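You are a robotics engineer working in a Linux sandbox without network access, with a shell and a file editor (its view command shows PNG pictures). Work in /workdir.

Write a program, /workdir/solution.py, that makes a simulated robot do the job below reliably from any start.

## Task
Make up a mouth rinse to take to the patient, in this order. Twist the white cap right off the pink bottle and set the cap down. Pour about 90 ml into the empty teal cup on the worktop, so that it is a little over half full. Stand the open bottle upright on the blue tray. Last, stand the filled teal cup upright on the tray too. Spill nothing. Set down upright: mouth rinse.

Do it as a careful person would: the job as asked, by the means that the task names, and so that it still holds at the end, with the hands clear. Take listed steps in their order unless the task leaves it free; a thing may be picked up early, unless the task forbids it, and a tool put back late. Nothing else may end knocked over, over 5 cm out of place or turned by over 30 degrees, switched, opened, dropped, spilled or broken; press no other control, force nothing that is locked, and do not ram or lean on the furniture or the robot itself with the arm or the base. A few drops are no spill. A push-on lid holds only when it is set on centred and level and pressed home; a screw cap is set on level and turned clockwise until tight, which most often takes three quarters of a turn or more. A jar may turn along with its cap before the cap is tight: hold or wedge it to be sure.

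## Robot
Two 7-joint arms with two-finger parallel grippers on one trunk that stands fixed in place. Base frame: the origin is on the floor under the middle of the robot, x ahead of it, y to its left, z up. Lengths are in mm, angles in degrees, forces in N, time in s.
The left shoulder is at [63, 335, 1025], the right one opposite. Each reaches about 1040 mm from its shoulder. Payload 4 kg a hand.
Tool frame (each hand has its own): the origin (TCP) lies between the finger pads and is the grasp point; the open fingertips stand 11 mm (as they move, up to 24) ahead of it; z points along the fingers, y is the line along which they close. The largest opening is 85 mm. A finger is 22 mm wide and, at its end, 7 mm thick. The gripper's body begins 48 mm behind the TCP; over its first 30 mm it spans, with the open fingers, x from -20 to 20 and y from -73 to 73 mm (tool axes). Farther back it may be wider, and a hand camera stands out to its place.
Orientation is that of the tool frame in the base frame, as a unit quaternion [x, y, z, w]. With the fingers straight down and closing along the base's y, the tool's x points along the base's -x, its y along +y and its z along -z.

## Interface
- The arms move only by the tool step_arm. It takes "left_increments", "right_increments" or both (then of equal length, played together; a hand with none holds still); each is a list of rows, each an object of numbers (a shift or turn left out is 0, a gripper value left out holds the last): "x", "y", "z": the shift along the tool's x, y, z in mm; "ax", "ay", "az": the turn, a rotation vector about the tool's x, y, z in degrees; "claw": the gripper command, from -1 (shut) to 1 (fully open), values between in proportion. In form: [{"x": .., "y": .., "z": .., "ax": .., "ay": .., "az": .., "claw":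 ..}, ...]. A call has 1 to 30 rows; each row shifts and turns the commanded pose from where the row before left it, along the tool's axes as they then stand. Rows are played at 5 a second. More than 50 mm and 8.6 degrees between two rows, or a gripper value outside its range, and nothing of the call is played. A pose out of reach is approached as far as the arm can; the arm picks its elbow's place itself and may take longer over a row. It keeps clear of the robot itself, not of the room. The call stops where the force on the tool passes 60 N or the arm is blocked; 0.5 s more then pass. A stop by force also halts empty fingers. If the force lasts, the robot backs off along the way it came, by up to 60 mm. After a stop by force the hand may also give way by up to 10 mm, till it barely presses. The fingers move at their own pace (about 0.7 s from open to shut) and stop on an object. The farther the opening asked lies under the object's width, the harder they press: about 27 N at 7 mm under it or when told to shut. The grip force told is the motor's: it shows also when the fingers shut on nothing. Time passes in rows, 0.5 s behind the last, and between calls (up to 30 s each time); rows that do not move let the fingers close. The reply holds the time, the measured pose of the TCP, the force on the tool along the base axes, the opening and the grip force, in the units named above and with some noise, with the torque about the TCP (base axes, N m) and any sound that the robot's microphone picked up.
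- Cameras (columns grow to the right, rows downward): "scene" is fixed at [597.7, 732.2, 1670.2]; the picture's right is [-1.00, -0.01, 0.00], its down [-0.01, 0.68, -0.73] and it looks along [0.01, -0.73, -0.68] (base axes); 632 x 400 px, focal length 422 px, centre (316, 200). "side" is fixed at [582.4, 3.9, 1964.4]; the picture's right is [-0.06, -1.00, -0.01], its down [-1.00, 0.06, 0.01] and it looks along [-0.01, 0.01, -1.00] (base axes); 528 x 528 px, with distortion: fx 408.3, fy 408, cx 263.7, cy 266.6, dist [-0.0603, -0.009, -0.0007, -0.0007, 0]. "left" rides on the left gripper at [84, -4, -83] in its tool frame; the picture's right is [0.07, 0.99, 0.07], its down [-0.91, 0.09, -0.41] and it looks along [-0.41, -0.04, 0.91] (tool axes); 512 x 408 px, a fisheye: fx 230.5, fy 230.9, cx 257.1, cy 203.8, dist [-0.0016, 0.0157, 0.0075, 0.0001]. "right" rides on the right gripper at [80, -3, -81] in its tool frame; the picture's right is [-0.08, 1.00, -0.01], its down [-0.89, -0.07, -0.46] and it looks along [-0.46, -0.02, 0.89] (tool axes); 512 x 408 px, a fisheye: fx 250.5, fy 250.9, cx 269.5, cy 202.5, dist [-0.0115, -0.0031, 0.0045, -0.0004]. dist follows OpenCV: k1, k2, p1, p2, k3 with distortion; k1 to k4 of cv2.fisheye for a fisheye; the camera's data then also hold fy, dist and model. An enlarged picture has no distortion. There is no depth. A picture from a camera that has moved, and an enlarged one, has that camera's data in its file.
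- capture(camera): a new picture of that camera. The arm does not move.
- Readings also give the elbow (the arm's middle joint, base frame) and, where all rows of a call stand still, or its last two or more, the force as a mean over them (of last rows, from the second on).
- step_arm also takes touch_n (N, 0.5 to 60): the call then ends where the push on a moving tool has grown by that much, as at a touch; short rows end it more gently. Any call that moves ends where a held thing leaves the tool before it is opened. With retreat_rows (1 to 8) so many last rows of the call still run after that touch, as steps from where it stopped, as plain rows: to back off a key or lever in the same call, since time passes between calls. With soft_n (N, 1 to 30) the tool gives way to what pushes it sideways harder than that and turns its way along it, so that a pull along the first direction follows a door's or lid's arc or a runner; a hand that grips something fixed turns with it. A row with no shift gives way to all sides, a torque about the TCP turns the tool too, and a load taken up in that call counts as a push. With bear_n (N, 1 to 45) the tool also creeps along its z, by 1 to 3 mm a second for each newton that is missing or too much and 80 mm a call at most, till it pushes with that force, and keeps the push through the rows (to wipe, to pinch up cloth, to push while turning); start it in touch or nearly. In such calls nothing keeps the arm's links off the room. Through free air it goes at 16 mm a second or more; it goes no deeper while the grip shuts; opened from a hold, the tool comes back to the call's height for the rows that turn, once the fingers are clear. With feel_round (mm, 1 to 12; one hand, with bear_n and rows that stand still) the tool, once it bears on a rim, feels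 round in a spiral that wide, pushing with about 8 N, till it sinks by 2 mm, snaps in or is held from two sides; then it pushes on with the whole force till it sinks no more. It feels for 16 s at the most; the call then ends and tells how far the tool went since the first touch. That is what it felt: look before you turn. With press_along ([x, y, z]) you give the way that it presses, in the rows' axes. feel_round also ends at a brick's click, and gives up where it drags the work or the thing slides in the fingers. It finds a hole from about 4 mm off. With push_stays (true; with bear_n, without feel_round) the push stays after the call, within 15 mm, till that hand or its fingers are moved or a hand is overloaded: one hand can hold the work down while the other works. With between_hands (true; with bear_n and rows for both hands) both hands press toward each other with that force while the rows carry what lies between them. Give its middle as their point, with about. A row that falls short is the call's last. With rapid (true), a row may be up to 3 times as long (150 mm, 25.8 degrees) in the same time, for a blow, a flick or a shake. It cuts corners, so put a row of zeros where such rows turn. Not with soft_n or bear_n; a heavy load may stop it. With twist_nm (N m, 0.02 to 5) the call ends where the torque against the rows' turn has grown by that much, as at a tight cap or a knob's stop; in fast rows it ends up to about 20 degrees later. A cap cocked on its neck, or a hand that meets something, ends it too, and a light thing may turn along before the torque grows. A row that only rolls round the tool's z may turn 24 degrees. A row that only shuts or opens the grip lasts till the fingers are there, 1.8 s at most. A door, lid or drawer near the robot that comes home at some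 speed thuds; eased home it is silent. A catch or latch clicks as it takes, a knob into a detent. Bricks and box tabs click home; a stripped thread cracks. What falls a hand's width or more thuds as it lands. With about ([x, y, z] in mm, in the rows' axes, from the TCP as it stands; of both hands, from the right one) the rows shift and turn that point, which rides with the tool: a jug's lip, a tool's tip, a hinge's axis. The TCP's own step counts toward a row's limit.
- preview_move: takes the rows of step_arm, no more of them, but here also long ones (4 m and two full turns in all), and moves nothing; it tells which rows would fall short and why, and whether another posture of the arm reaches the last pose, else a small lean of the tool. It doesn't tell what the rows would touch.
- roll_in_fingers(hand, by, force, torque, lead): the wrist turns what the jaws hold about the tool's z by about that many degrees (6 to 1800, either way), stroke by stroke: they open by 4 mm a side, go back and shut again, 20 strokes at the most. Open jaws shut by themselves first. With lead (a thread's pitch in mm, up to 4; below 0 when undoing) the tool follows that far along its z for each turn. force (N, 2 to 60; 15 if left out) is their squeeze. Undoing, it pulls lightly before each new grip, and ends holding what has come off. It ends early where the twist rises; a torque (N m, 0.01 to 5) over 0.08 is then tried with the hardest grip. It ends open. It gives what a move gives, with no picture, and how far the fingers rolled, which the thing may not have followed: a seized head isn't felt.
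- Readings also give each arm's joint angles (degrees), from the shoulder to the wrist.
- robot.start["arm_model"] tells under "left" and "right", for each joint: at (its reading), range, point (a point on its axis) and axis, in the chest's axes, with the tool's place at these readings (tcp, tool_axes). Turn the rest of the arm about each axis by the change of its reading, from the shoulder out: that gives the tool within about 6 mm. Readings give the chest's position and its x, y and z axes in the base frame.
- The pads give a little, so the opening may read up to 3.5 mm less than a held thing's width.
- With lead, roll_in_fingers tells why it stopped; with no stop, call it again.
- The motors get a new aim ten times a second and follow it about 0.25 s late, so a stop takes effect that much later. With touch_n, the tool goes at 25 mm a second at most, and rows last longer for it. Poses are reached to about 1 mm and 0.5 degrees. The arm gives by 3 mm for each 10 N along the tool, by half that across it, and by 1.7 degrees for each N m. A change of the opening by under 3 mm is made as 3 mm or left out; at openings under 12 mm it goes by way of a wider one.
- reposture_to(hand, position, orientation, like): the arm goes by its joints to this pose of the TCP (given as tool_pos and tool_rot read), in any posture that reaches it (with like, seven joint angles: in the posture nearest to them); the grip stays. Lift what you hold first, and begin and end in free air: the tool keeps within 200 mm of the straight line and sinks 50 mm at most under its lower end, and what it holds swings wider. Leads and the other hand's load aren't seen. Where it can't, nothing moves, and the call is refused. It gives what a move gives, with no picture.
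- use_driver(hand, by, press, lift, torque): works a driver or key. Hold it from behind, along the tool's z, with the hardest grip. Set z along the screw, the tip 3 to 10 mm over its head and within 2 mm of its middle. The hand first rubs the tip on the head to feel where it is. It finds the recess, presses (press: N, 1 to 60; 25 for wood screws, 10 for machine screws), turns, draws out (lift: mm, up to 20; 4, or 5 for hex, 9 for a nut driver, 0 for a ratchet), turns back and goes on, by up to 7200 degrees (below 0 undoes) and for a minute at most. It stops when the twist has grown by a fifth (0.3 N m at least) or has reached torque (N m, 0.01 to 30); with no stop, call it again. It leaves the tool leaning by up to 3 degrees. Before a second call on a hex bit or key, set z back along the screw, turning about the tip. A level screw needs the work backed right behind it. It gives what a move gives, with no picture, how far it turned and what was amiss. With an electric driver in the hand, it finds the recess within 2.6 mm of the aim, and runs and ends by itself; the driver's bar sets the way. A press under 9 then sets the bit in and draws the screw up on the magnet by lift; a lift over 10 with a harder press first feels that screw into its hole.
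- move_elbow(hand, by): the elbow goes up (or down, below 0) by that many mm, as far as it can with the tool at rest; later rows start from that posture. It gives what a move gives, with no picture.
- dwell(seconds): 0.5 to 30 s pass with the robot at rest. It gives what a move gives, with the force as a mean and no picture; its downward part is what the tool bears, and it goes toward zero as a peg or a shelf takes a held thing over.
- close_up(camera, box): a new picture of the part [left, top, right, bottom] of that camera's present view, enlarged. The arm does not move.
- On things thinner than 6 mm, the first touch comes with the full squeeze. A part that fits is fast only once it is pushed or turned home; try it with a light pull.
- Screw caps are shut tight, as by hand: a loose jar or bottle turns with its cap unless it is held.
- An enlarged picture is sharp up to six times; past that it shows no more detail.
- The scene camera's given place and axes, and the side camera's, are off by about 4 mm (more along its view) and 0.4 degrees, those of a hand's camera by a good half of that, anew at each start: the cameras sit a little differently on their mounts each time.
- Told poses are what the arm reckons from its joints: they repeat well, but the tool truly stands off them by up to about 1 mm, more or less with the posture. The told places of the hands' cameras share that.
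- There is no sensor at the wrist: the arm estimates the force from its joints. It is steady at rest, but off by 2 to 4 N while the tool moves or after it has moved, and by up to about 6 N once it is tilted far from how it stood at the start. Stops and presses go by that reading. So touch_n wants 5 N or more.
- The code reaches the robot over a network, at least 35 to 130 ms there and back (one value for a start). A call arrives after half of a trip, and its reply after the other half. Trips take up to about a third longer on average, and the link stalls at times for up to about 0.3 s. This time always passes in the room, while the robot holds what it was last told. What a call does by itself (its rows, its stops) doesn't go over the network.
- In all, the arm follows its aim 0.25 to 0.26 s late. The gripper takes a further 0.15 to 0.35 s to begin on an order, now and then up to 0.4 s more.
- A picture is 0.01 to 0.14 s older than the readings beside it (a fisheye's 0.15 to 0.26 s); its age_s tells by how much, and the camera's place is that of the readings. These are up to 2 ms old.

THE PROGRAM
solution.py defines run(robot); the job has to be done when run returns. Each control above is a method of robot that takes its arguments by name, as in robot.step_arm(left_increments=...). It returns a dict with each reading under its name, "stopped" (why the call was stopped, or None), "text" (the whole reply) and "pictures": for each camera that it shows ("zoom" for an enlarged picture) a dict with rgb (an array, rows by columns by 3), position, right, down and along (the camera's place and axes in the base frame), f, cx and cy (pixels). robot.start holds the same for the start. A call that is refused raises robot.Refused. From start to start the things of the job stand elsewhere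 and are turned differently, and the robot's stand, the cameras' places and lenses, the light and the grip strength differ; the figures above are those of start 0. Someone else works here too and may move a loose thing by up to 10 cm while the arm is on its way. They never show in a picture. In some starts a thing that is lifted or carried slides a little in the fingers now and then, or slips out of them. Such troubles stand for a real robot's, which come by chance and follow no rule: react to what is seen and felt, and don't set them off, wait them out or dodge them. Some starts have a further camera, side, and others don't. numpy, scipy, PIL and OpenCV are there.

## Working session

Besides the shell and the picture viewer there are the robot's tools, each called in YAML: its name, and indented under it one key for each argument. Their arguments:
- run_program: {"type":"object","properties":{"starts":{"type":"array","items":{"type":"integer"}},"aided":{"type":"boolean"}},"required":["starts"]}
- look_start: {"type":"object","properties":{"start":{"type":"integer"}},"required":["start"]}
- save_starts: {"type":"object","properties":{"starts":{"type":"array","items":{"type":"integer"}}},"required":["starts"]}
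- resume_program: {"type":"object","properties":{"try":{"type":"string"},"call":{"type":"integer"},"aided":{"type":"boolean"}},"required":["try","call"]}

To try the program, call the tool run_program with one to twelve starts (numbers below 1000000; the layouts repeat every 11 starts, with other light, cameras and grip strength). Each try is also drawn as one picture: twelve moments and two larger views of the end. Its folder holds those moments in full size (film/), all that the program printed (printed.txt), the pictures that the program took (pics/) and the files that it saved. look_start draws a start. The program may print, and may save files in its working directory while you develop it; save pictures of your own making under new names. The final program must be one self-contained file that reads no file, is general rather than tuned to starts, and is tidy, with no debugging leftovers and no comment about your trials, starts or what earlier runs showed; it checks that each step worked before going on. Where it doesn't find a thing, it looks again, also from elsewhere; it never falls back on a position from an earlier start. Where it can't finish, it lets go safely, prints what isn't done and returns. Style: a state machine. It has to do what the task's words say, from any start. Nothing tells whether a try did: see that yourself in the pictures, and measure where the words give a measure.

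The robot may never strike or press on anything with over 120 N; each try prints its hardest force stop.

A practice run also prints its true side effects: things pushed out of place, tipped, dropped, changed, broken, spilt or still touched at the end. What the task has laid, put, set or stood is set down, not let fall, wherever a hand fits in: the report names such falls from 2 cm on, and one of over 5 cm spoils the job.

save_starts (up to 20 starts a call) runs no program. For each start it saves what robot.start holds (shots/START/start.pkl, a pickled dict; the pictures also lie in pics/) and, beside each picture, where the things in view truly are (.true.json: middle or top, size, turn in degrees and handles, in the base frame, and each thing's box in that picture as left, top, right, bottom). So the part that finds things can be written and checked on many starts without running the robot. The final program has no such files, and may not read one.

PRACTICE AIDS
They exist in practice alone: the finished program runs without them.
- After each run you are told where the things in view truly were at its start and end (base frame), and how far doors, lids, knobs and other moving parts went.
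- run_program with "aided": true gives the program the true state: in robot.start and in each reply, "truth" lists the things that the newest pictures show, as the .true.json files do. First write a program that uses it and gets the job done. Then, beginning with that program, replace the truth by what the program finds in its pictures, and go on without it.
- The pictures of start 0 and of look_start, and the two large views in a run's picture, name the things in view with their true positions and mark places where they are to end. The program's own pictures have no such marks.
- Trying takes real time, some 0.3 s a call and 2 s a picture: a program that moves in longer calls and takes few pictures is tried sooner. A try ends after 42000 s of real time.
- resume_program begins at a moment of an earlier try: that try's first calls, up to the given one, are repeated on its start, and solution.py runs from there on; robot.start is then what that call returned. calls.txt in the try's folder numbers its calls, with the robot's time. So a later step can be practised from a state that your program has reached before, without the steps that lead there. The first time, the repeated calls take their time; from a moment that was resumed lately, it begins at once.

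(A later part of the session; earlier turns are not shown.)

```bash
cd /workdir && ls && cat mk.sh && grep -E ' lid|touch' runs/056*/log.txt | cut -c1-220 | head -60
```

```text
__pycache__
camlib.py
caponly.py
chk_cap.png
chk_end.png
chk_level.png
clean_9359311b.py
ct.py
dev.py
dump.py
e1.py
e2.py
e3.py
e4.py
exp
fake.py
g.py
lg.sh
m.py
mc.py
mc_a.txt
mc_b.txt
mc_c.txt
mc_d.txt
mc_e.txt
mc_f.txt
mk.sh
mont.py
noside.py
o.png
pics
pv.png
pv.py
pv1.png
rd.py
rect.py
replay.py
res.py
rp.py
runs
shots
solution.py
src
src_before_tidy
src_v1
start0
sub.py
t30.py
tg.py
tp.py
tv.py
viz
#!/bin/bash
# mk.sh [dev]: builds solution.py; with "dev" the debug tail is appended and prints go to log.txt in the run folder
cd /workdir; python - "$@" <<'P'
import glob,sys
s='\n\n\n'.join(open(f).read().strip('\n') for f in sorted(glob.glob('src/*.py')))+'\n'
for extra in sys.argv[1:]: s+=open(extra+'.py').read()
open('solution.py','w').write(s); compile(s,'solution.py','exec'); print(s.count('\n'),'lines')
P
runs/056_start11/log.txt:[ 71.7 #86]   touch True dz 0.1 [0.7, -2.1, 1.9]
runs/056_start11/log.txt:[ 83.1 #93]  lid pinch [array([-0. , -0.4, 16.9])] 31.2 [2.6, 1.0, -0.7] 0.1
runs/056_start11/log.txt:[ 90.7 #97]   touch True dz -1.3 [1.2, 1.4, -0.1]
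runs/056_start11/log.txt:[ 97.6 #102]  lid pinch [array([-1.5, -1. , 13. ])] 30.7 [1.0, 1.2, -0.7] 0.4
runs/056_start11/log.txt:[131.2 #108]  lid aloft [array([ 0.6, -0.8, 13.3])] 30.7 [1.8, 1.0, 0.4] 15.4
runs/056_start11/log.txt:[135.6 #110]  lid down [array([ 0.3, -0.8, 11.5])] 30.7 [1.4, 0.6, -0.7] 11.1
runs/056_start11/log.txt:[137.9 #111]   touch True dz 1.0 [0.5, 1.9, -0.6]
runs/056_start16/log.txt:[ 63.4 #74]   touch True dz -0.1 [2.1, 0.8, -2.1]
runs/056_start16/log.txt:[ 74.6 #81]  lid pinch [array([ 1. , -0.5, 18. ])] 30.4 [0.7, -0.5, 1.5] 0.9
runs/056_start16/log.txt:[ 81.9 #85]   touch True dz -1.5 [1.0, 1.4, 2.1]
runs/056_start16/log.txt:[ 88.7 #90]  lid pinch [array([ 1.4, -0.2, 14.6])] 30.4 [1.6, 0.0, 1.5] 0.8
runs/056_start16/log.txt:[122.7 #96]  lid aloft [array([ 0.4,  0.4, 14.3])] 30.4 [1.3, 0.7, -0.1] 34.3
runs/056_start16/log.txt:[126.5 #98]  lid down [array([ 1. ,  0. , 14.4])] 30.4 [1.0, 1.5, 0.5] 26.3
runs/056_start16/log.txt:[128.9 #99]   touch True dz 0.9 [0.6, 1.4, 2.0]
runs/056_start29/log.txt:[ 66.5 #76]   touch True dz 0.0 [1.9, 2.4, 0.9]
runs/056_start29/log.txt:[ 78.6 #84]  lid pinch [array([-1. , -0.3, 14.1])] 29.6 [-1.1, 0.5, 0.3] 0.6
runs/056_start29/log.txt:[ 85.7 #88]   touch True dz 1.8 [-0.7, 0.2, 1.7]
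runs/056_start29/log.txt:[ 91.5 #93]  lid pinch [array([-0.7,  0.6, 13.7])] 29.6 [0.5, 1.5, -0.3] 0.2
runs/056_start29/log.txt:[125.1 #99]  lid aloft [array([ 0.5,  0.3, 14.9])] 29.6 [-0.7, 0.4, -0.5] -13.3
runs/056_start29/log.txt:[129.0 #101]  lid down [array([ 0.7,  0.4, 14.2])] 29.6 [-0.6, -0.5, -0.7] -8.8
runs/056_start29/log.txt:[132.2 #103]   touch True dz 4.5 [-1.8, 1.4, 0.6]
runs/056_start30/log.txt:[ 56.2 #47]   touch True dz -1.1 [0.1, 2.3, 3.4]
runs/056_start30/log.txt:[ 68.5 #62]   touch True dz -0.5 [1.4, 1.8, 1.8]
runs/056_start30/log.txt:[ 80.4 #69]  lid pinch [array([ 0.4, -0.8, 13.8])] 30.8 [-0.1, -1.1, -0.6] 0.7
runs/056_start30/log.txt:[ 89.1 #74]   touch True dz 2.6 [1.8, -0.4, 1.2]
runs/056_start30/log.txt:[ 95.1 #79]  lid pinch [array([ 1.1, -0.8, 13.5])] 30.8 [1.1, -0.5, 1.0] 0.7
runs/056_start30/log.txt:[129.0 #85]  lid aloft [array([ 0.5,  0.3, 13.6])] 30.8 [-0.1, 0.6, 0.5] -19.7
runs/056_start30/log.txt:[133.7 #87]  lid down [array([0.1, 0. , 9. ])] 30.8 [1.8, -1.0, -1.0] -8.3
runs/056_start30/log.txt:[137.0 #89]   touch True dz 3.1 [0.0, 0.4, -0.3]
runs/056_start44/log.txt:[ 68.3 #85]   touch True dz -0.6 [-0.7, -1.7, -0.4]
runs/056_start44/log.txt:[ 79.5 #92]  lid pinch [array([-0.6, -0.3, 17.8])] 30.8 [-0.4, 3.1, 0.5] 0.5
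runs/056_start44/log.txt:[ 87.6 #96]   touch True dz -1.3 [-0.9, 0.3, 1.2]
runs/056_start44/log.txt:[ 93.8 #101]  lid pinch [array([-1.5, -0.4, 13.8])] 30.8 [-0.3, 3.5, 0.1] 0.2
runs/056_start44/log.txt:[128.8 #107]  lid aloft [array([-1.7, -0.4, 14.4])] 30.8 [0.2, 0.1, -1.4] 14.0
runs/056_start44/log.txt:[132.7 #109]  lid down [array([-1. , -0.3, 14.3])] 30.8 [-0.5, 0.3, -1.1] 9.5
runs/056_start44/log.txt:[136.0 #111]   touch True dz 2.3 [-0.3, 0.5, 0.5]
runs/056_start58/log.txt:[ 58.2 #60]   touch True dz 1.5 [-3.7, -1.5, 1.6]
runs/056_start58/log.txt:[ 70.7 #68]  lid pinch [array([ 1.7,  1.1, 18.1])] 30.0 [0.1, 1.3, -0.1] 0.2
runs/056_start58/log.txt:[ 78.6 #72]   touch True dz -2.5 [-0.7, 0.5, 1.8]
runs/056_start58/log.txt:[ 85.5 #77]  lid pinch [array([ 2.2,  1. , 14.6])] 30.0 [-0.6, 2.5, -1.5] 0.3
runs/056_start58/log.txt:[120.5 #83]  lid aloft [array([-1.2,  1.1, 15.3])] 30.0 [-1.0, 2.4, -1.8] 16.4
runs/056_start58/log.txt:[124.6 #85]  lid down [array([-0.9,  1.3, 14.6])] 30.0 [-0.9, 1.2, -0.9] 16.7
runs/056_start58/log.txt:[127.2 #86]   touch True dz -1.4 [-0.9, 0.9, -2.3]
runs/056_start61/log.txt:[ 59.0 #75]   touch True dz -0.4 [-0.4, 1.1, 0.7]
runs/056_start61/log.txt:[ 98.8 #109]   touch True dz 1.0 [-1.8, 2.2, 0.5]
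runs/056_start61/log.txt:[110.4 #116]  lid pinch [array([ 0.7,  0.3, 16.7])] 30.8 [0.8, 1.5, 0.7] 0.7
runs/056_start61/log.txt:[117.7 #120]   touch True dz -1.4 [1.1, 0.4, 0.4]
runs/056_start61/log.txt:[124.3 #125]  lid pinch [array([ 0.6, -0.2, 13.7])] 30.8 [-0.7, 2.6, 1.0] 0.8
runs/056_start61/log.txt:[158.3 #131]  lid aloft [array([ 0. , -0.1, 15.3])] 30.8 [0.8, -0.9, 0.6] 14.0
runs/056_start61/log.txt:[162.3 #133]  lid down [array([ 0.1, -0.2, 14.9])] 30.8 [0.7, -0.1, 0.0] 11.0
runs/056_start61/log.txt:[164.5 #134]   touch True dz 0.1 [-0.3, 0.4, 1.1]
runs/056_start7779/log.txt:[ 62.7 #62]   touch True dz -0.4 [0.9, 1.0, -2.5]
runs/056_start7779/log.txt:[ 74.1 #69]  lid pinch [array([-0.7,  0.2, 19.4])] 30.7 [-1.2, -2.9, 1.7] 0.0
runs/056_start7779/log.txt:[ 81.8 #73]   touch True dz -2.6 [-1.9, -0.2, 3.5]
runs/056_start7779/log.txt:[ 88.5 #78]  lid pinch [array([-0.3, -0.1, 14. ])] 30.4 [0.5, -1.9, 1.6] -0.1
runs/056_start7779/log.txt:[122.8 #84]  lid aloft [array([-0.5,  0.3, 13.8])] 30.4 [-0.1, -0.6, -2.1] 20.8
runs/056_start7779/log.txt:[126.7 #86]  lid down [array([-0.2, -0.1, 14.1])] 30.4 [-0.9, 0.4, 1.7] 18.2
runs/056_start7779/log.txt:[129.4 #87]   touch True dz -1.3 [-2.3, -0.6, 1.4]
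```

```bash
cd /workdir && cat src/a_head.py && cat src/g_job.py | head -330
```

```text
"""Make up a mouth rinse: uncap the bottle, pour 90 ml, put bottle and cup on the tray.

Lengths are in mm, angles in degrees, volumes in ml, all in the robot's base frame.
"""
import itertools
import time
from collections import Counter, namedtuple
from contextlib import contextmanager, suppress
from enum import Enum
from functools import cache, cached_property

import cv2
import numpy as np
from scipy import ndimage
from scipy.optimize import least_squares
from scipy.spatial.distance import cdist
from scipy.spatial.transform import Rotation

UP = np.array([0.0, 0.0, 1.0])
HANDS = ("left", "right")
OTHER = {"left": "right", "right": "left"}
SIDE = {"left": 1.0, "right": -1.0}
FULLY_OPEN, FINGER_STEP = 85.0, 3.05  # the widest opening, and the least change of it
FINGER_TIP = 24.0  # how far the shut fingers reach ahead of the TCP
DOSE = 90.0
FLOW, MOST_FLOW = 15.0, 25.0  # ml/s in a steady stream, and at the most

# Outlines (radius, height) at unit scale; the true scale is measured.
BOTTLE_OUTLINE = np.array([(29, 0), (33, 2), (34.5, 6), (34.5, 128), (33.8, 134), (31.5, 140),
                           (24.5, 151), (16.5, 163), (13.5, 168)])
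NECK_OUTLINE = np.array([(15.5, 169), (15.5, 171), (12.7, 172), (12.7, 188)])
LABEL_SPAN = (9, 113)
BOTTLE_RADIUS, BOTTLE_HEIGHT, MOUTH_RADIUS = 35.0, 188.0, 12.7
CAP_RADIUS, CAP_HEIGHT, CAP_TOP = 15.5, 16.0, 191.5
CUP_OUTLINE = np.array([(21, 0), (22.3, 1.5), (25.2, 24), (27.8, 44), (29, 54), (30.9, 64),
                        (32.9, 74), (33.7, 77.5), (34.8, 79), (34, 80.6)])
CUP_RADIUS, CUP_HEIGHT, CUP_WALL, CUP_FLOOR = 35.0, 80.6, 3.2, 2.0
TRAY_OUTLINE = np.array([(9, 0), (12, 3), (14, 15), (15, 16.5), (14, 18)])
TRAY_HALF, TRAY_CORNER, TRAY_HEIGHT, TRAY_FLOOR = np.array([140.0, 90.0]), 15.0, 18.0, 4.0
WORKTOP_DEPTH, CABINET_DEPTH, CABINET_HEIGHT = 512.0, 300.0, 590.0


class Trouble(Exception):
    """A step did not work out."""


class Refusal(Trouble):
    """The robot refused a call, and nothing moved."""


# ---------------------------------------------------------------- geometry

Pose = namedtuple("Pose", "p R")


def unit(v):
    return v / np.linalg.norm(v, axis=-1, keepdims=True)


def turn(axis, degrees):
    return Rotation.from_rotvec(unit(np.asarray(axis, float)) * np.radians(degrees)).as_matrix()


def heading(azimuth):
    return np.array([np.cos(np.radians(azimuth)), np.sin(np.radians(azimuth)), 0.0])


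def azimuth_of(v):
    return float(np.degrees(np.arctan2(v[1], v[0])))


def aim(azimuth, pitch):
    """Tool axes with the fingers along the azimuth, pitched down, and the camera on top."""
    ahead, (c, s, _) = heading(azimuth), heading(pitch)
    x, z = s * ahead + c * UP, c * ahead - s * UP
    return np.stack([x, np.cross(z, x), z], axis=1)


def shifted(pose, by):
    return Pose(pose.p + by, pose.R)


def standing(foot, azimuth):
    """Upright poses; feet and azimuths may be stacks that broadcast."""
    shape = np.broadcast_shapes(np.shape(foot)[:-1], np.shape(azimuth))
    turns = Rotation.from_rotvec(np.radians(np.reshape(azimuth, (-1, 1))) * UP).as_matrix()
    return Pose(np.broadcast_to(foot, (*shape, 3)),
                np.broadcast_to(turns.reshape(*np.shape(azimuth), 3, 3), (*shape, 3, 3)))


def compose(outer, inner):
    return Pose(outer.p + outer.R @ inner.p, outer.R @ inner.R)


def inverse(pose):
    return Pose(-pose.p @ pose.R, pose.R.T)


def near(pose, other, distance, angle):
    return (np.linalg.norm(pose.p - other.p) < distance
            and Rotation.from_matrix(pose.R.T @ other.R).magnitude() < np.radians(angle))


def placed(spheres, pose):
    """Spheres (x, y, z, radius) taken from a pose's frame to the base frame; the pose may be a stack."""
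    centres = pose.p[..., None, :] + spheres[:, :3] @ np.swapaxes(pose.R, -1, -2)
    return np.concatenate([centres, np.broadcast_to(spheres[:, 3:], (*centres.shape[:-1], 1))], axis=-1)


def spacing(spheres, others):
    """The least gap between two sets of spheres; the first may be a stack of sets."""
    gaps = cdist(spheres.reshape(-1, 4)[:, :3], others[:, :3]) - others[:, 3]
    return (gaps.min(axis=1).reshape(spheres.shape[:-1]) - spheres[..., 3]).min(axis=-1)


def solid_gap(beside, above):
    """The distance from a solid, given how far beside it and how far above it a point is."""
    return np.hypot(np.maximum(beside, 0), np.maximum(above, 0)) + np.minimum(np.maximum(beside, above), 0)


def interpolate(start, poses, step, angle):
    """Poses from start through the given ones, at most step and angle apart."""
    out = []
    for end in poses:
        spin = Rotation.from_matrix(end.R @ start.R.T).as_rotvec()
        count = max(np.linalg.norm(end.p - start.p) / step, np.degrees(np.linalg.norm(spin)) / angle)
        parts = np.linspace(0, 1, max(1, int(np.ceil(count))) + 1)[1:]
        turns = Rotation.from_rotvec(parts[:, None] * spin).as_matrix()
        out += [Pose(start.p + t * (end.p - start.p), Q @ start.R) for t, Q in zip(parts, turns)]
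        start = end
    return out


def plane_grid(xs, ys, z=0.0):
    x, y = np.meshgrid(xs, ys, indexing="ij")
    return np.stack([x, y, np.full(x.shape, z)], axis=-1).astype(float)


def flat_distance(a, b):
    return np.linalg.norm((np.asarray(a) - np.asarray(b))[..., :2], axis=-1)


# ---------------------------------------------------------------- the job

State = Enum("State", "SURVEY STAND_BOTTLE UNCAP LAY_CAP FETCH_CAP OFFER MOVE_CUP POUR "
                      "BOTTLE_TO_TRAY CUP_TO_TRAY INSPECT DONE")
RETRY_FROM = {State.UNCAP: State.STAND_BOTTLE, State.LAY_CAP: State.FETCH_CAP,
              State.FETCH_CAP: State.STAND_BOTTLE, State.POUR: State.OFFER}
ATTEMPTS = 6
FLOW_LAG = 0.48  # s for which the stream runs on
TOP_UP, DOSE_SLACK = 6.0, 12.0  # the shortfall that is topped up; how far off the dose may end


class Job(Worker):
    """The state machine: each state has a method of its name, which returns the next state."""

    def __init__(self, robot):
        super().__init__(robot)
        self.cap_hand = None  # the hand that has the cap
        self.cap_off = self.cap_laid = False
        self.poured = 0.0

    def run(self):
        state, visits = State.SURVEY, Counter()
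        while state is not State.DONE and visits[state] < ATTEMPTS:
            visits[state] += 1
            try:
                state = getattr(self, state.name.lower())()
            except Exception as trouble:  # whatever went wrong, nothing may be left hanging in the air
                print(f"{state.name}: {trouble}")
                self.let_go()
                state = RETRY_FROM.get(state, state)
        self.let_go()
        undone = self.undone(state)
        print("Not done: " + "; ".join(undone) if undone else f"Done, with {self.poured:.0f} ml in the cup.")

    def undone(self, state):
        checks = {"twisting the cap off": self.cap_off,
                  "setting the cap down": self.cap_laid,
                  f"pouring {DOSE:.0f} ml (the cup holds {self.poured:.0f})": abs(self.poured - DOSE) < DOSE_SLACK,
                  "standing the bottle on the tray": self.on_tray(self.scene.bottle),
                  "standing the cup on the tray": self.on_tray(self.scene.cup),
                  "seeing both upright there with the hands clear": state is State.DONE}
        return [step for step, done in checks.items() if not done]

    def on_tray(self, thing):
        return thing.foot is not None and self.scene.tray.outside(thing.foot) < -thing.radius

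    def let_go(self):
        """Set down whatever is held and clear the hands, as far as that can be done."""
        for step in (self.free_cap_hand, self.free_holding_hand, self.park_both):
            try:
                step()
            except Exception as trouble:
                print(f"Letting go: {trouble}")

    def free_cap_hand(self):
        if self.cap_hand:
            self.lay_cap()

    def free_holding_hand(self):
        if not self.hold:
            return
        hand, thing, _ = self.hold
        try:
            if self.aloft:
                self.check_hold()
                self.bear([self.planner.refuge(thing)], 10)
                self.lower()
        finally:
            if self.aloft:
                drop = thing.foot[2] - self.scene.level(thing.foot)
                self.feel_down(hand, shifted(self.rig.pose(hand), -drop * UP), 6, 7)
            with suppress(Trouble):
                self.park(OTHER[hand])
            self.release()

    # -- states

    def survey(self):
        """Find the three things, the worktop and whatever else stands on it."""
        scene, planner = self.scene, self.planner
        self.park_both()
        views = [self.look(camera) for camera in self.cameras]
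        for azimuth in (35, -35):
            if scene.rough(views):
                break
            for hand in HANDS:
                visit = planner.visit(hand, [Pose(planner.rest[hand].p, aim(azimuth, 52))])
                if visit:
                    self.travel(hand, visit.poses[0], visit.joints)
                    views.append(self.look(hand))
        else:
            if not scene.rough(views):
                raise Trouble("bottle, cup and tray are not all to be seen")
        for thing in scene.things:
            self.locate(thing, self.cameras, 60)
        scene.find_edges(self.corrected(views))
        scene.find_clutter([*views, *self.outlooks()])
        return State.STAND_BOTTLE

    def stand_bottle(self):
        """Hold the bottle standing where the other hand reaches its cap."""
        if self.cap_off:
            return State.OFFER
        leg = self.way_to(self.scene.bottle, self.planner.stations)
        if not leg:
            raise Trouble("there is no way to get both hands to the bottle")
        self.carry(self.scene.bottle, leg)
        if self.aloft:
            self.lower()
        return State.UNCAP

    def uncap(self):
        """Twist the cap till it lifts off."""
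        rig, hand = self.rig, OTHER[self.hold.hand]
        visit = self.planner.uncapping(hand, rig.body(self.hold.hand))
        if not visit:
            raise Trouble("the cap is out of reach")
        before, above, on = visit.poses
        self.travel(hand, before, visit.joints)
        for _ in range(3):
            rig.move(hand, [above], 20)
            self.pinch_cap(hand, on)
            if rig.width(hand) < self.scene.bottle.scale * (MOUTH_RADIUS + CAP_RADIUS) - 1:
                self.cap_off = True
                return State.FETCH_CAP
            self.deepen_pinch(hand, above, on)
            rig.call("roll_in_fingers", hand=hand, by=-720, force=30, torque=2.5, lead=-3)
            rig.grip(hand, 0)
            rig.grip(hand, rig.width(hand) - CAP_SQUEEZE)
            lifted = Pose(above.p, rig.pose(hand).R)
            if rig.play(hand, [lifted], 4, touch_n=12) or not self.grips_something(hand):
                rig.grip(hand, CAP_OPENING)
                rig.move(hand, [lifted], 8)
            else:
                self.cap_hand = hand
            rig.unwind(hand, visit.joints)
            if self.cap_hand:
                return State.LAY_CAP
        raise Trouble("the cap does not come off")

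    def deepen_pinch(self, hand, above, on):
        """Feel the cap's top with shut fingers, then grip its whole height but not the wider collar under it."""
        rig, width = self.rig, self.rig.width(hand)
        rig.grip(hand, CAP_OPENING)
        rig.move(hand, [above], 8)
        rig.grip(hand, 0)
        touched = self.feel_down(hand, shifted(on, (FINGER_TIP - CAP_GRIP) * UP), 9, 6)
        deep = shifted(on, (rig.pose(hand).p[2] - CAP_COVER * self.scene.bottle.scale - on.p[2]) * UP)
        rig.move(hand, [above], 8)
        for pose in (deep, on) if touched else (on,):
            self.pinch_cap(hand, pose)
            if rig.width(hand) < width + 1:
                return

    def pinch_cap(self, hand, pose):
        self.rig.grip(hand, CAP_OPENING)
        self.rig.move(hand, [pose], 8)
        self.rig.grip(hand, 0)
        if not self.grips_something(hand):
            raise Trouble("the fingers found no cap")

    def lay_cap(self):
        """Set the cap down on a bare part of the worktop."""
        rig, hand = self.rig, self.cap_hand
        try:
            way = self.planner.cap_way(hand, rig.arms[hand].joints, rig.pose(hand), rig.body(OTHER[hand]))
            if not way:
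                raise Trouble("there is no place for the cap")
            high, down = way
            rig.move(hand, [high, shifted(down, 14 * UP)], 25)
            if not self.grips_something(hand) or not self.feel_down(hand, down, 14, 6):
                raise Trouble("the cap did not get to the worktop")
            rig.grip(hand, CAP_OPENING, 2)
        finally:
            self.cap_hand = hand if self.grips_something(hand) else None
        self.scene.cap, self.cap_off, self.cap_laid = down.p, True, True
        rig.move(hand, [high], 25)
        self.park(hand)
        return State.OFFER

    def fetch_cap(self):
        """Find the cap that got away and pick it up again."""
        scene, planner = self.scene, self.planner
        if self.cap_laid:
            return State.OFFER
        self.let_go()
        views = itertools.chain(map(self.look, HANDS), self.outlooks())
        places = (scene.find_cap(view, scene.bottle.foot, 500) for view in views)
        place = next((place for place in places if place is not None), None)
        visit = place is not None and planner.fetching(place)
        if not visit:
            raise Trouble("the cap is not to be seen within reach")
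        self.travel(visit.hand, visit.poses[0], visit.joints)
        self.rig.move(visit.hand, visit.poses[1:2], 25)
        scene.cap = scene.find_cap(self.look(visit.hand), place, 70)
        if scene.cap is None:
            raise Trouble("the cap does not show from above")
        self.cap_off, on = True, planner.over(visit.hand, scene.cap + CAP_HEIGHT * UP)
        self.rig.move(visit.hand, [shifted(on, CAP_HOVER * UP)], 20)
        self.pinch_cap(visit.hand, shifted(on, 4 * UP))
        self.cap_hand, scene.cap = visit.hand, None
        self.rig.move(visit.hand, [shifted(on, CAP_HOVER * UP)], 8)
        return State.LAY_CAP

    def offer(self):
        """Bring the open bottle beside the cup."""
        leg = self.way_to(self.scene.bottle, self.planner.pourings)
        if not leg:
            return State.MOVE_CUP
        self.carry(self.scene.bottle, leg)
        return State.POUR

    def move_cup(self):
        """Stand the cup where there is room to pour into it."""
        self.let_go()
        leg = self.planner.relay(self.scene.cup, lambda: self.planner.reaches(self.scene.bottle, self.planner.pourings))
        if not leg:
            raise Trouble("there is no room to pour")
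        self.put(self.scene.cup, leg)
        return State.OFFER

    def pour(self):
        """One hand tilts the bottle while the other one's camera watches the level."""
        rig, cup = self.rig, self.scene.cup
        hand, bottle, _ = self.hold
        watcher, place, azimuth = OTHER[hand], cup.foot, azimuth_of(bottle.R[:, 0])
        side = np.sign((cup.foot - bottle.foot) @ heading(azimuth - 90))

        def tilted(tilts):
            return list(map(Pose, *self.planner.tilted(azimuth, side, np.array(tilts, float), self.hold.grip)[0]))

        path = [compose(pose, self.hold.grip) for pose in tilted(TILTS)]
        trail = self.planner.follow(hand, rig.arms[hand].joints, path, [bottle])
        visit = trail and self.planner.watch(hand, self.hold.grip, path, trail)
        if not visit:
            raise Trouble("the pour can't be watched from here")
        self.travel(watcher, visit.poses[0], visit.joints)
        self.confirm(cup, [watcher], place)
        rig.move(watcher, visit.poses[1:], 25)
        self.confirm(cup, self.cameras, place)
        self.check_hold()
        approach = TILTS[TILTS <= TILT_OVER_CUP]
        try:
            self.bear(tilted(approach), 12, 3)
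            self.check_hold()
            self.fill(watcher, tilted)
        finally:
            self.bear(tilted([0, *TILTS[TILTS < self.tilt()]][::-1]), 14, 4)
        if self.poured < DOSE - DOSE_SLACK:
            raise Trouble("too little has been poured")
        self.park(watcher)
        return State.BOTTLE_TO_TRAY

    def tilt(self):
        upright = compose(self.rig.pose(self.hold.hand), inverse(self.hold.grip)).R[2, 2]
        return float(np.degrees(np.arccos(min(upright, 1))))

    def fill(self, watcher, tilted):
        """Pour, let the liquid settle, and top it up if it falls short."""
        cup = self.scene.cup

        def picture():
            return self.look(watcher, cup.foot + 0.7 * cup.height * UP, 62)

        view = picture()
        fit = view and cup.fit(view, cup.foot, cup.R)
        if not fit or fit.share < 0.5 or flat_distance(fit.foot, cup.foot) > 10:
            raise Trouble("the cup does not show under the bottle")
        gauge, tilt = Gauge(cup, view, fit.foot), TILT_OVER_CUP
        self.poured = gauge.read(view)
        for _ in range(4):
            if self.poured > DOSE - TOP_UP:
                break
            tilt = self.stream(lambda: gauge.read(picture()), tilted, tilt)
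            self.rig.call("dwell", seconds=4)
            self.poured = gauge.read(picture())

    def stream(self, volume, tilted, tilt):
        """Tilt on, keeping a steady stream, and tip back when what is on its way makes up the dose."""
        times, volumes, step = [self.rig.time], [self.poured], 1.5

        def tip(*tilts):
            hand, _, grip = self.hold
            self.rig.move(hand, [compose(pose, grip) for pose in tilted(tilts)], 25, 6, settle=False)

        while tilt < TILTS[-1]:
            tilt += step
            tip(tilt)
            times.append(self.rig.time)
            volumes.append(volume())
            if volumes[-1] < max(volumes[0] + 2, 12):
                if len(times) % 3 == 0:
                    self.check_hold()
                continue
            shown = [(t - times[-1], v) for t, v in zip(times[-3:], volumes[-3:]) if v > 0]
            flow, now = np.polyfit(*zip(*shown), 1) if len(shown) > 1 else (volumes[-1] / 2, volumes[-1])
            wait = (DOSE - now) / np.clip(flow, FLOW / 2, MOST_FLOW) - FLOW_LAG
            if wait < times[-1] - times[-2]:
                time.sleep(max(wait, 0))
                break
            step = np.clip(0.8 + 0.08 * (FLOW - flow), 0.2, 1.5)
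        tip(tilt - 5, tilt - 10, tilt - 14)
        return tilt - 14

    def bottle_to_tray(self):
        self.to_tray(self.scene.bottle, self.planner.bottle_places)
        return State.CUP_TO_TRAY

    def cup_to_tray(self):
        self.to_tray(self.scene.cup, self.planner.cup_places)
        return State.INSPECT

    def to_tray(self, thing, goals):
        if self.hold or not self.on_tray(thing):
            leg = self.way_to(thing, goals)
            if not leg:
                raise Trouble(f"there is no way to bring the {thing.name} to the tray")
            self.put(thing, leg)
        if not self.on_tray(thing):
            raise Trouble(f"the {thing.name} does not stand on the tray")

    def inspect(self):
        """With the hands clear, see that bottle and cup stand upright on the tray."""
        self.park_both()
        for thing in (self.scene.bottle, self.scene.cup):
            self.locate(thing, ["scene"])
        return State.DONE if self.on_tray(self.scene.bottle) and self.on_tray(self.scene.cup) else State.BOTTLE_TO_TRAY
```

```bash
cd /workdir && cat src/g_job.py | tail -n +331
```

```text
def run(robot):
    Job(robot).run()
```

```bash
cd /workdir && ./mk.sh && md5sum solution.py && awk 'length>120' solution.py | wc -l && grep -nE 'pickle|open\(|truth|DEBUG|debug|imwrite|\.save' solution.py; grep -n 'print(' solution.py; python -m pyflakes solution.py 2>&1 | head; cp solution.py clean_$(md5sum solution.py | cut -c1-8).py
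```

```text
1914 lines
d8da02580f24535335f6217a58307bad  solution.py
0
1611:                print(f"{state.name}: {trouble}")
1616:        print("Not done: " + "; ".join(undone) if undone else f"Done, with {self.poured:.0f} ml in the cup.")
1636:                print(f"Letting go: {trouble}")
python3.13: No module named pyflakes
```

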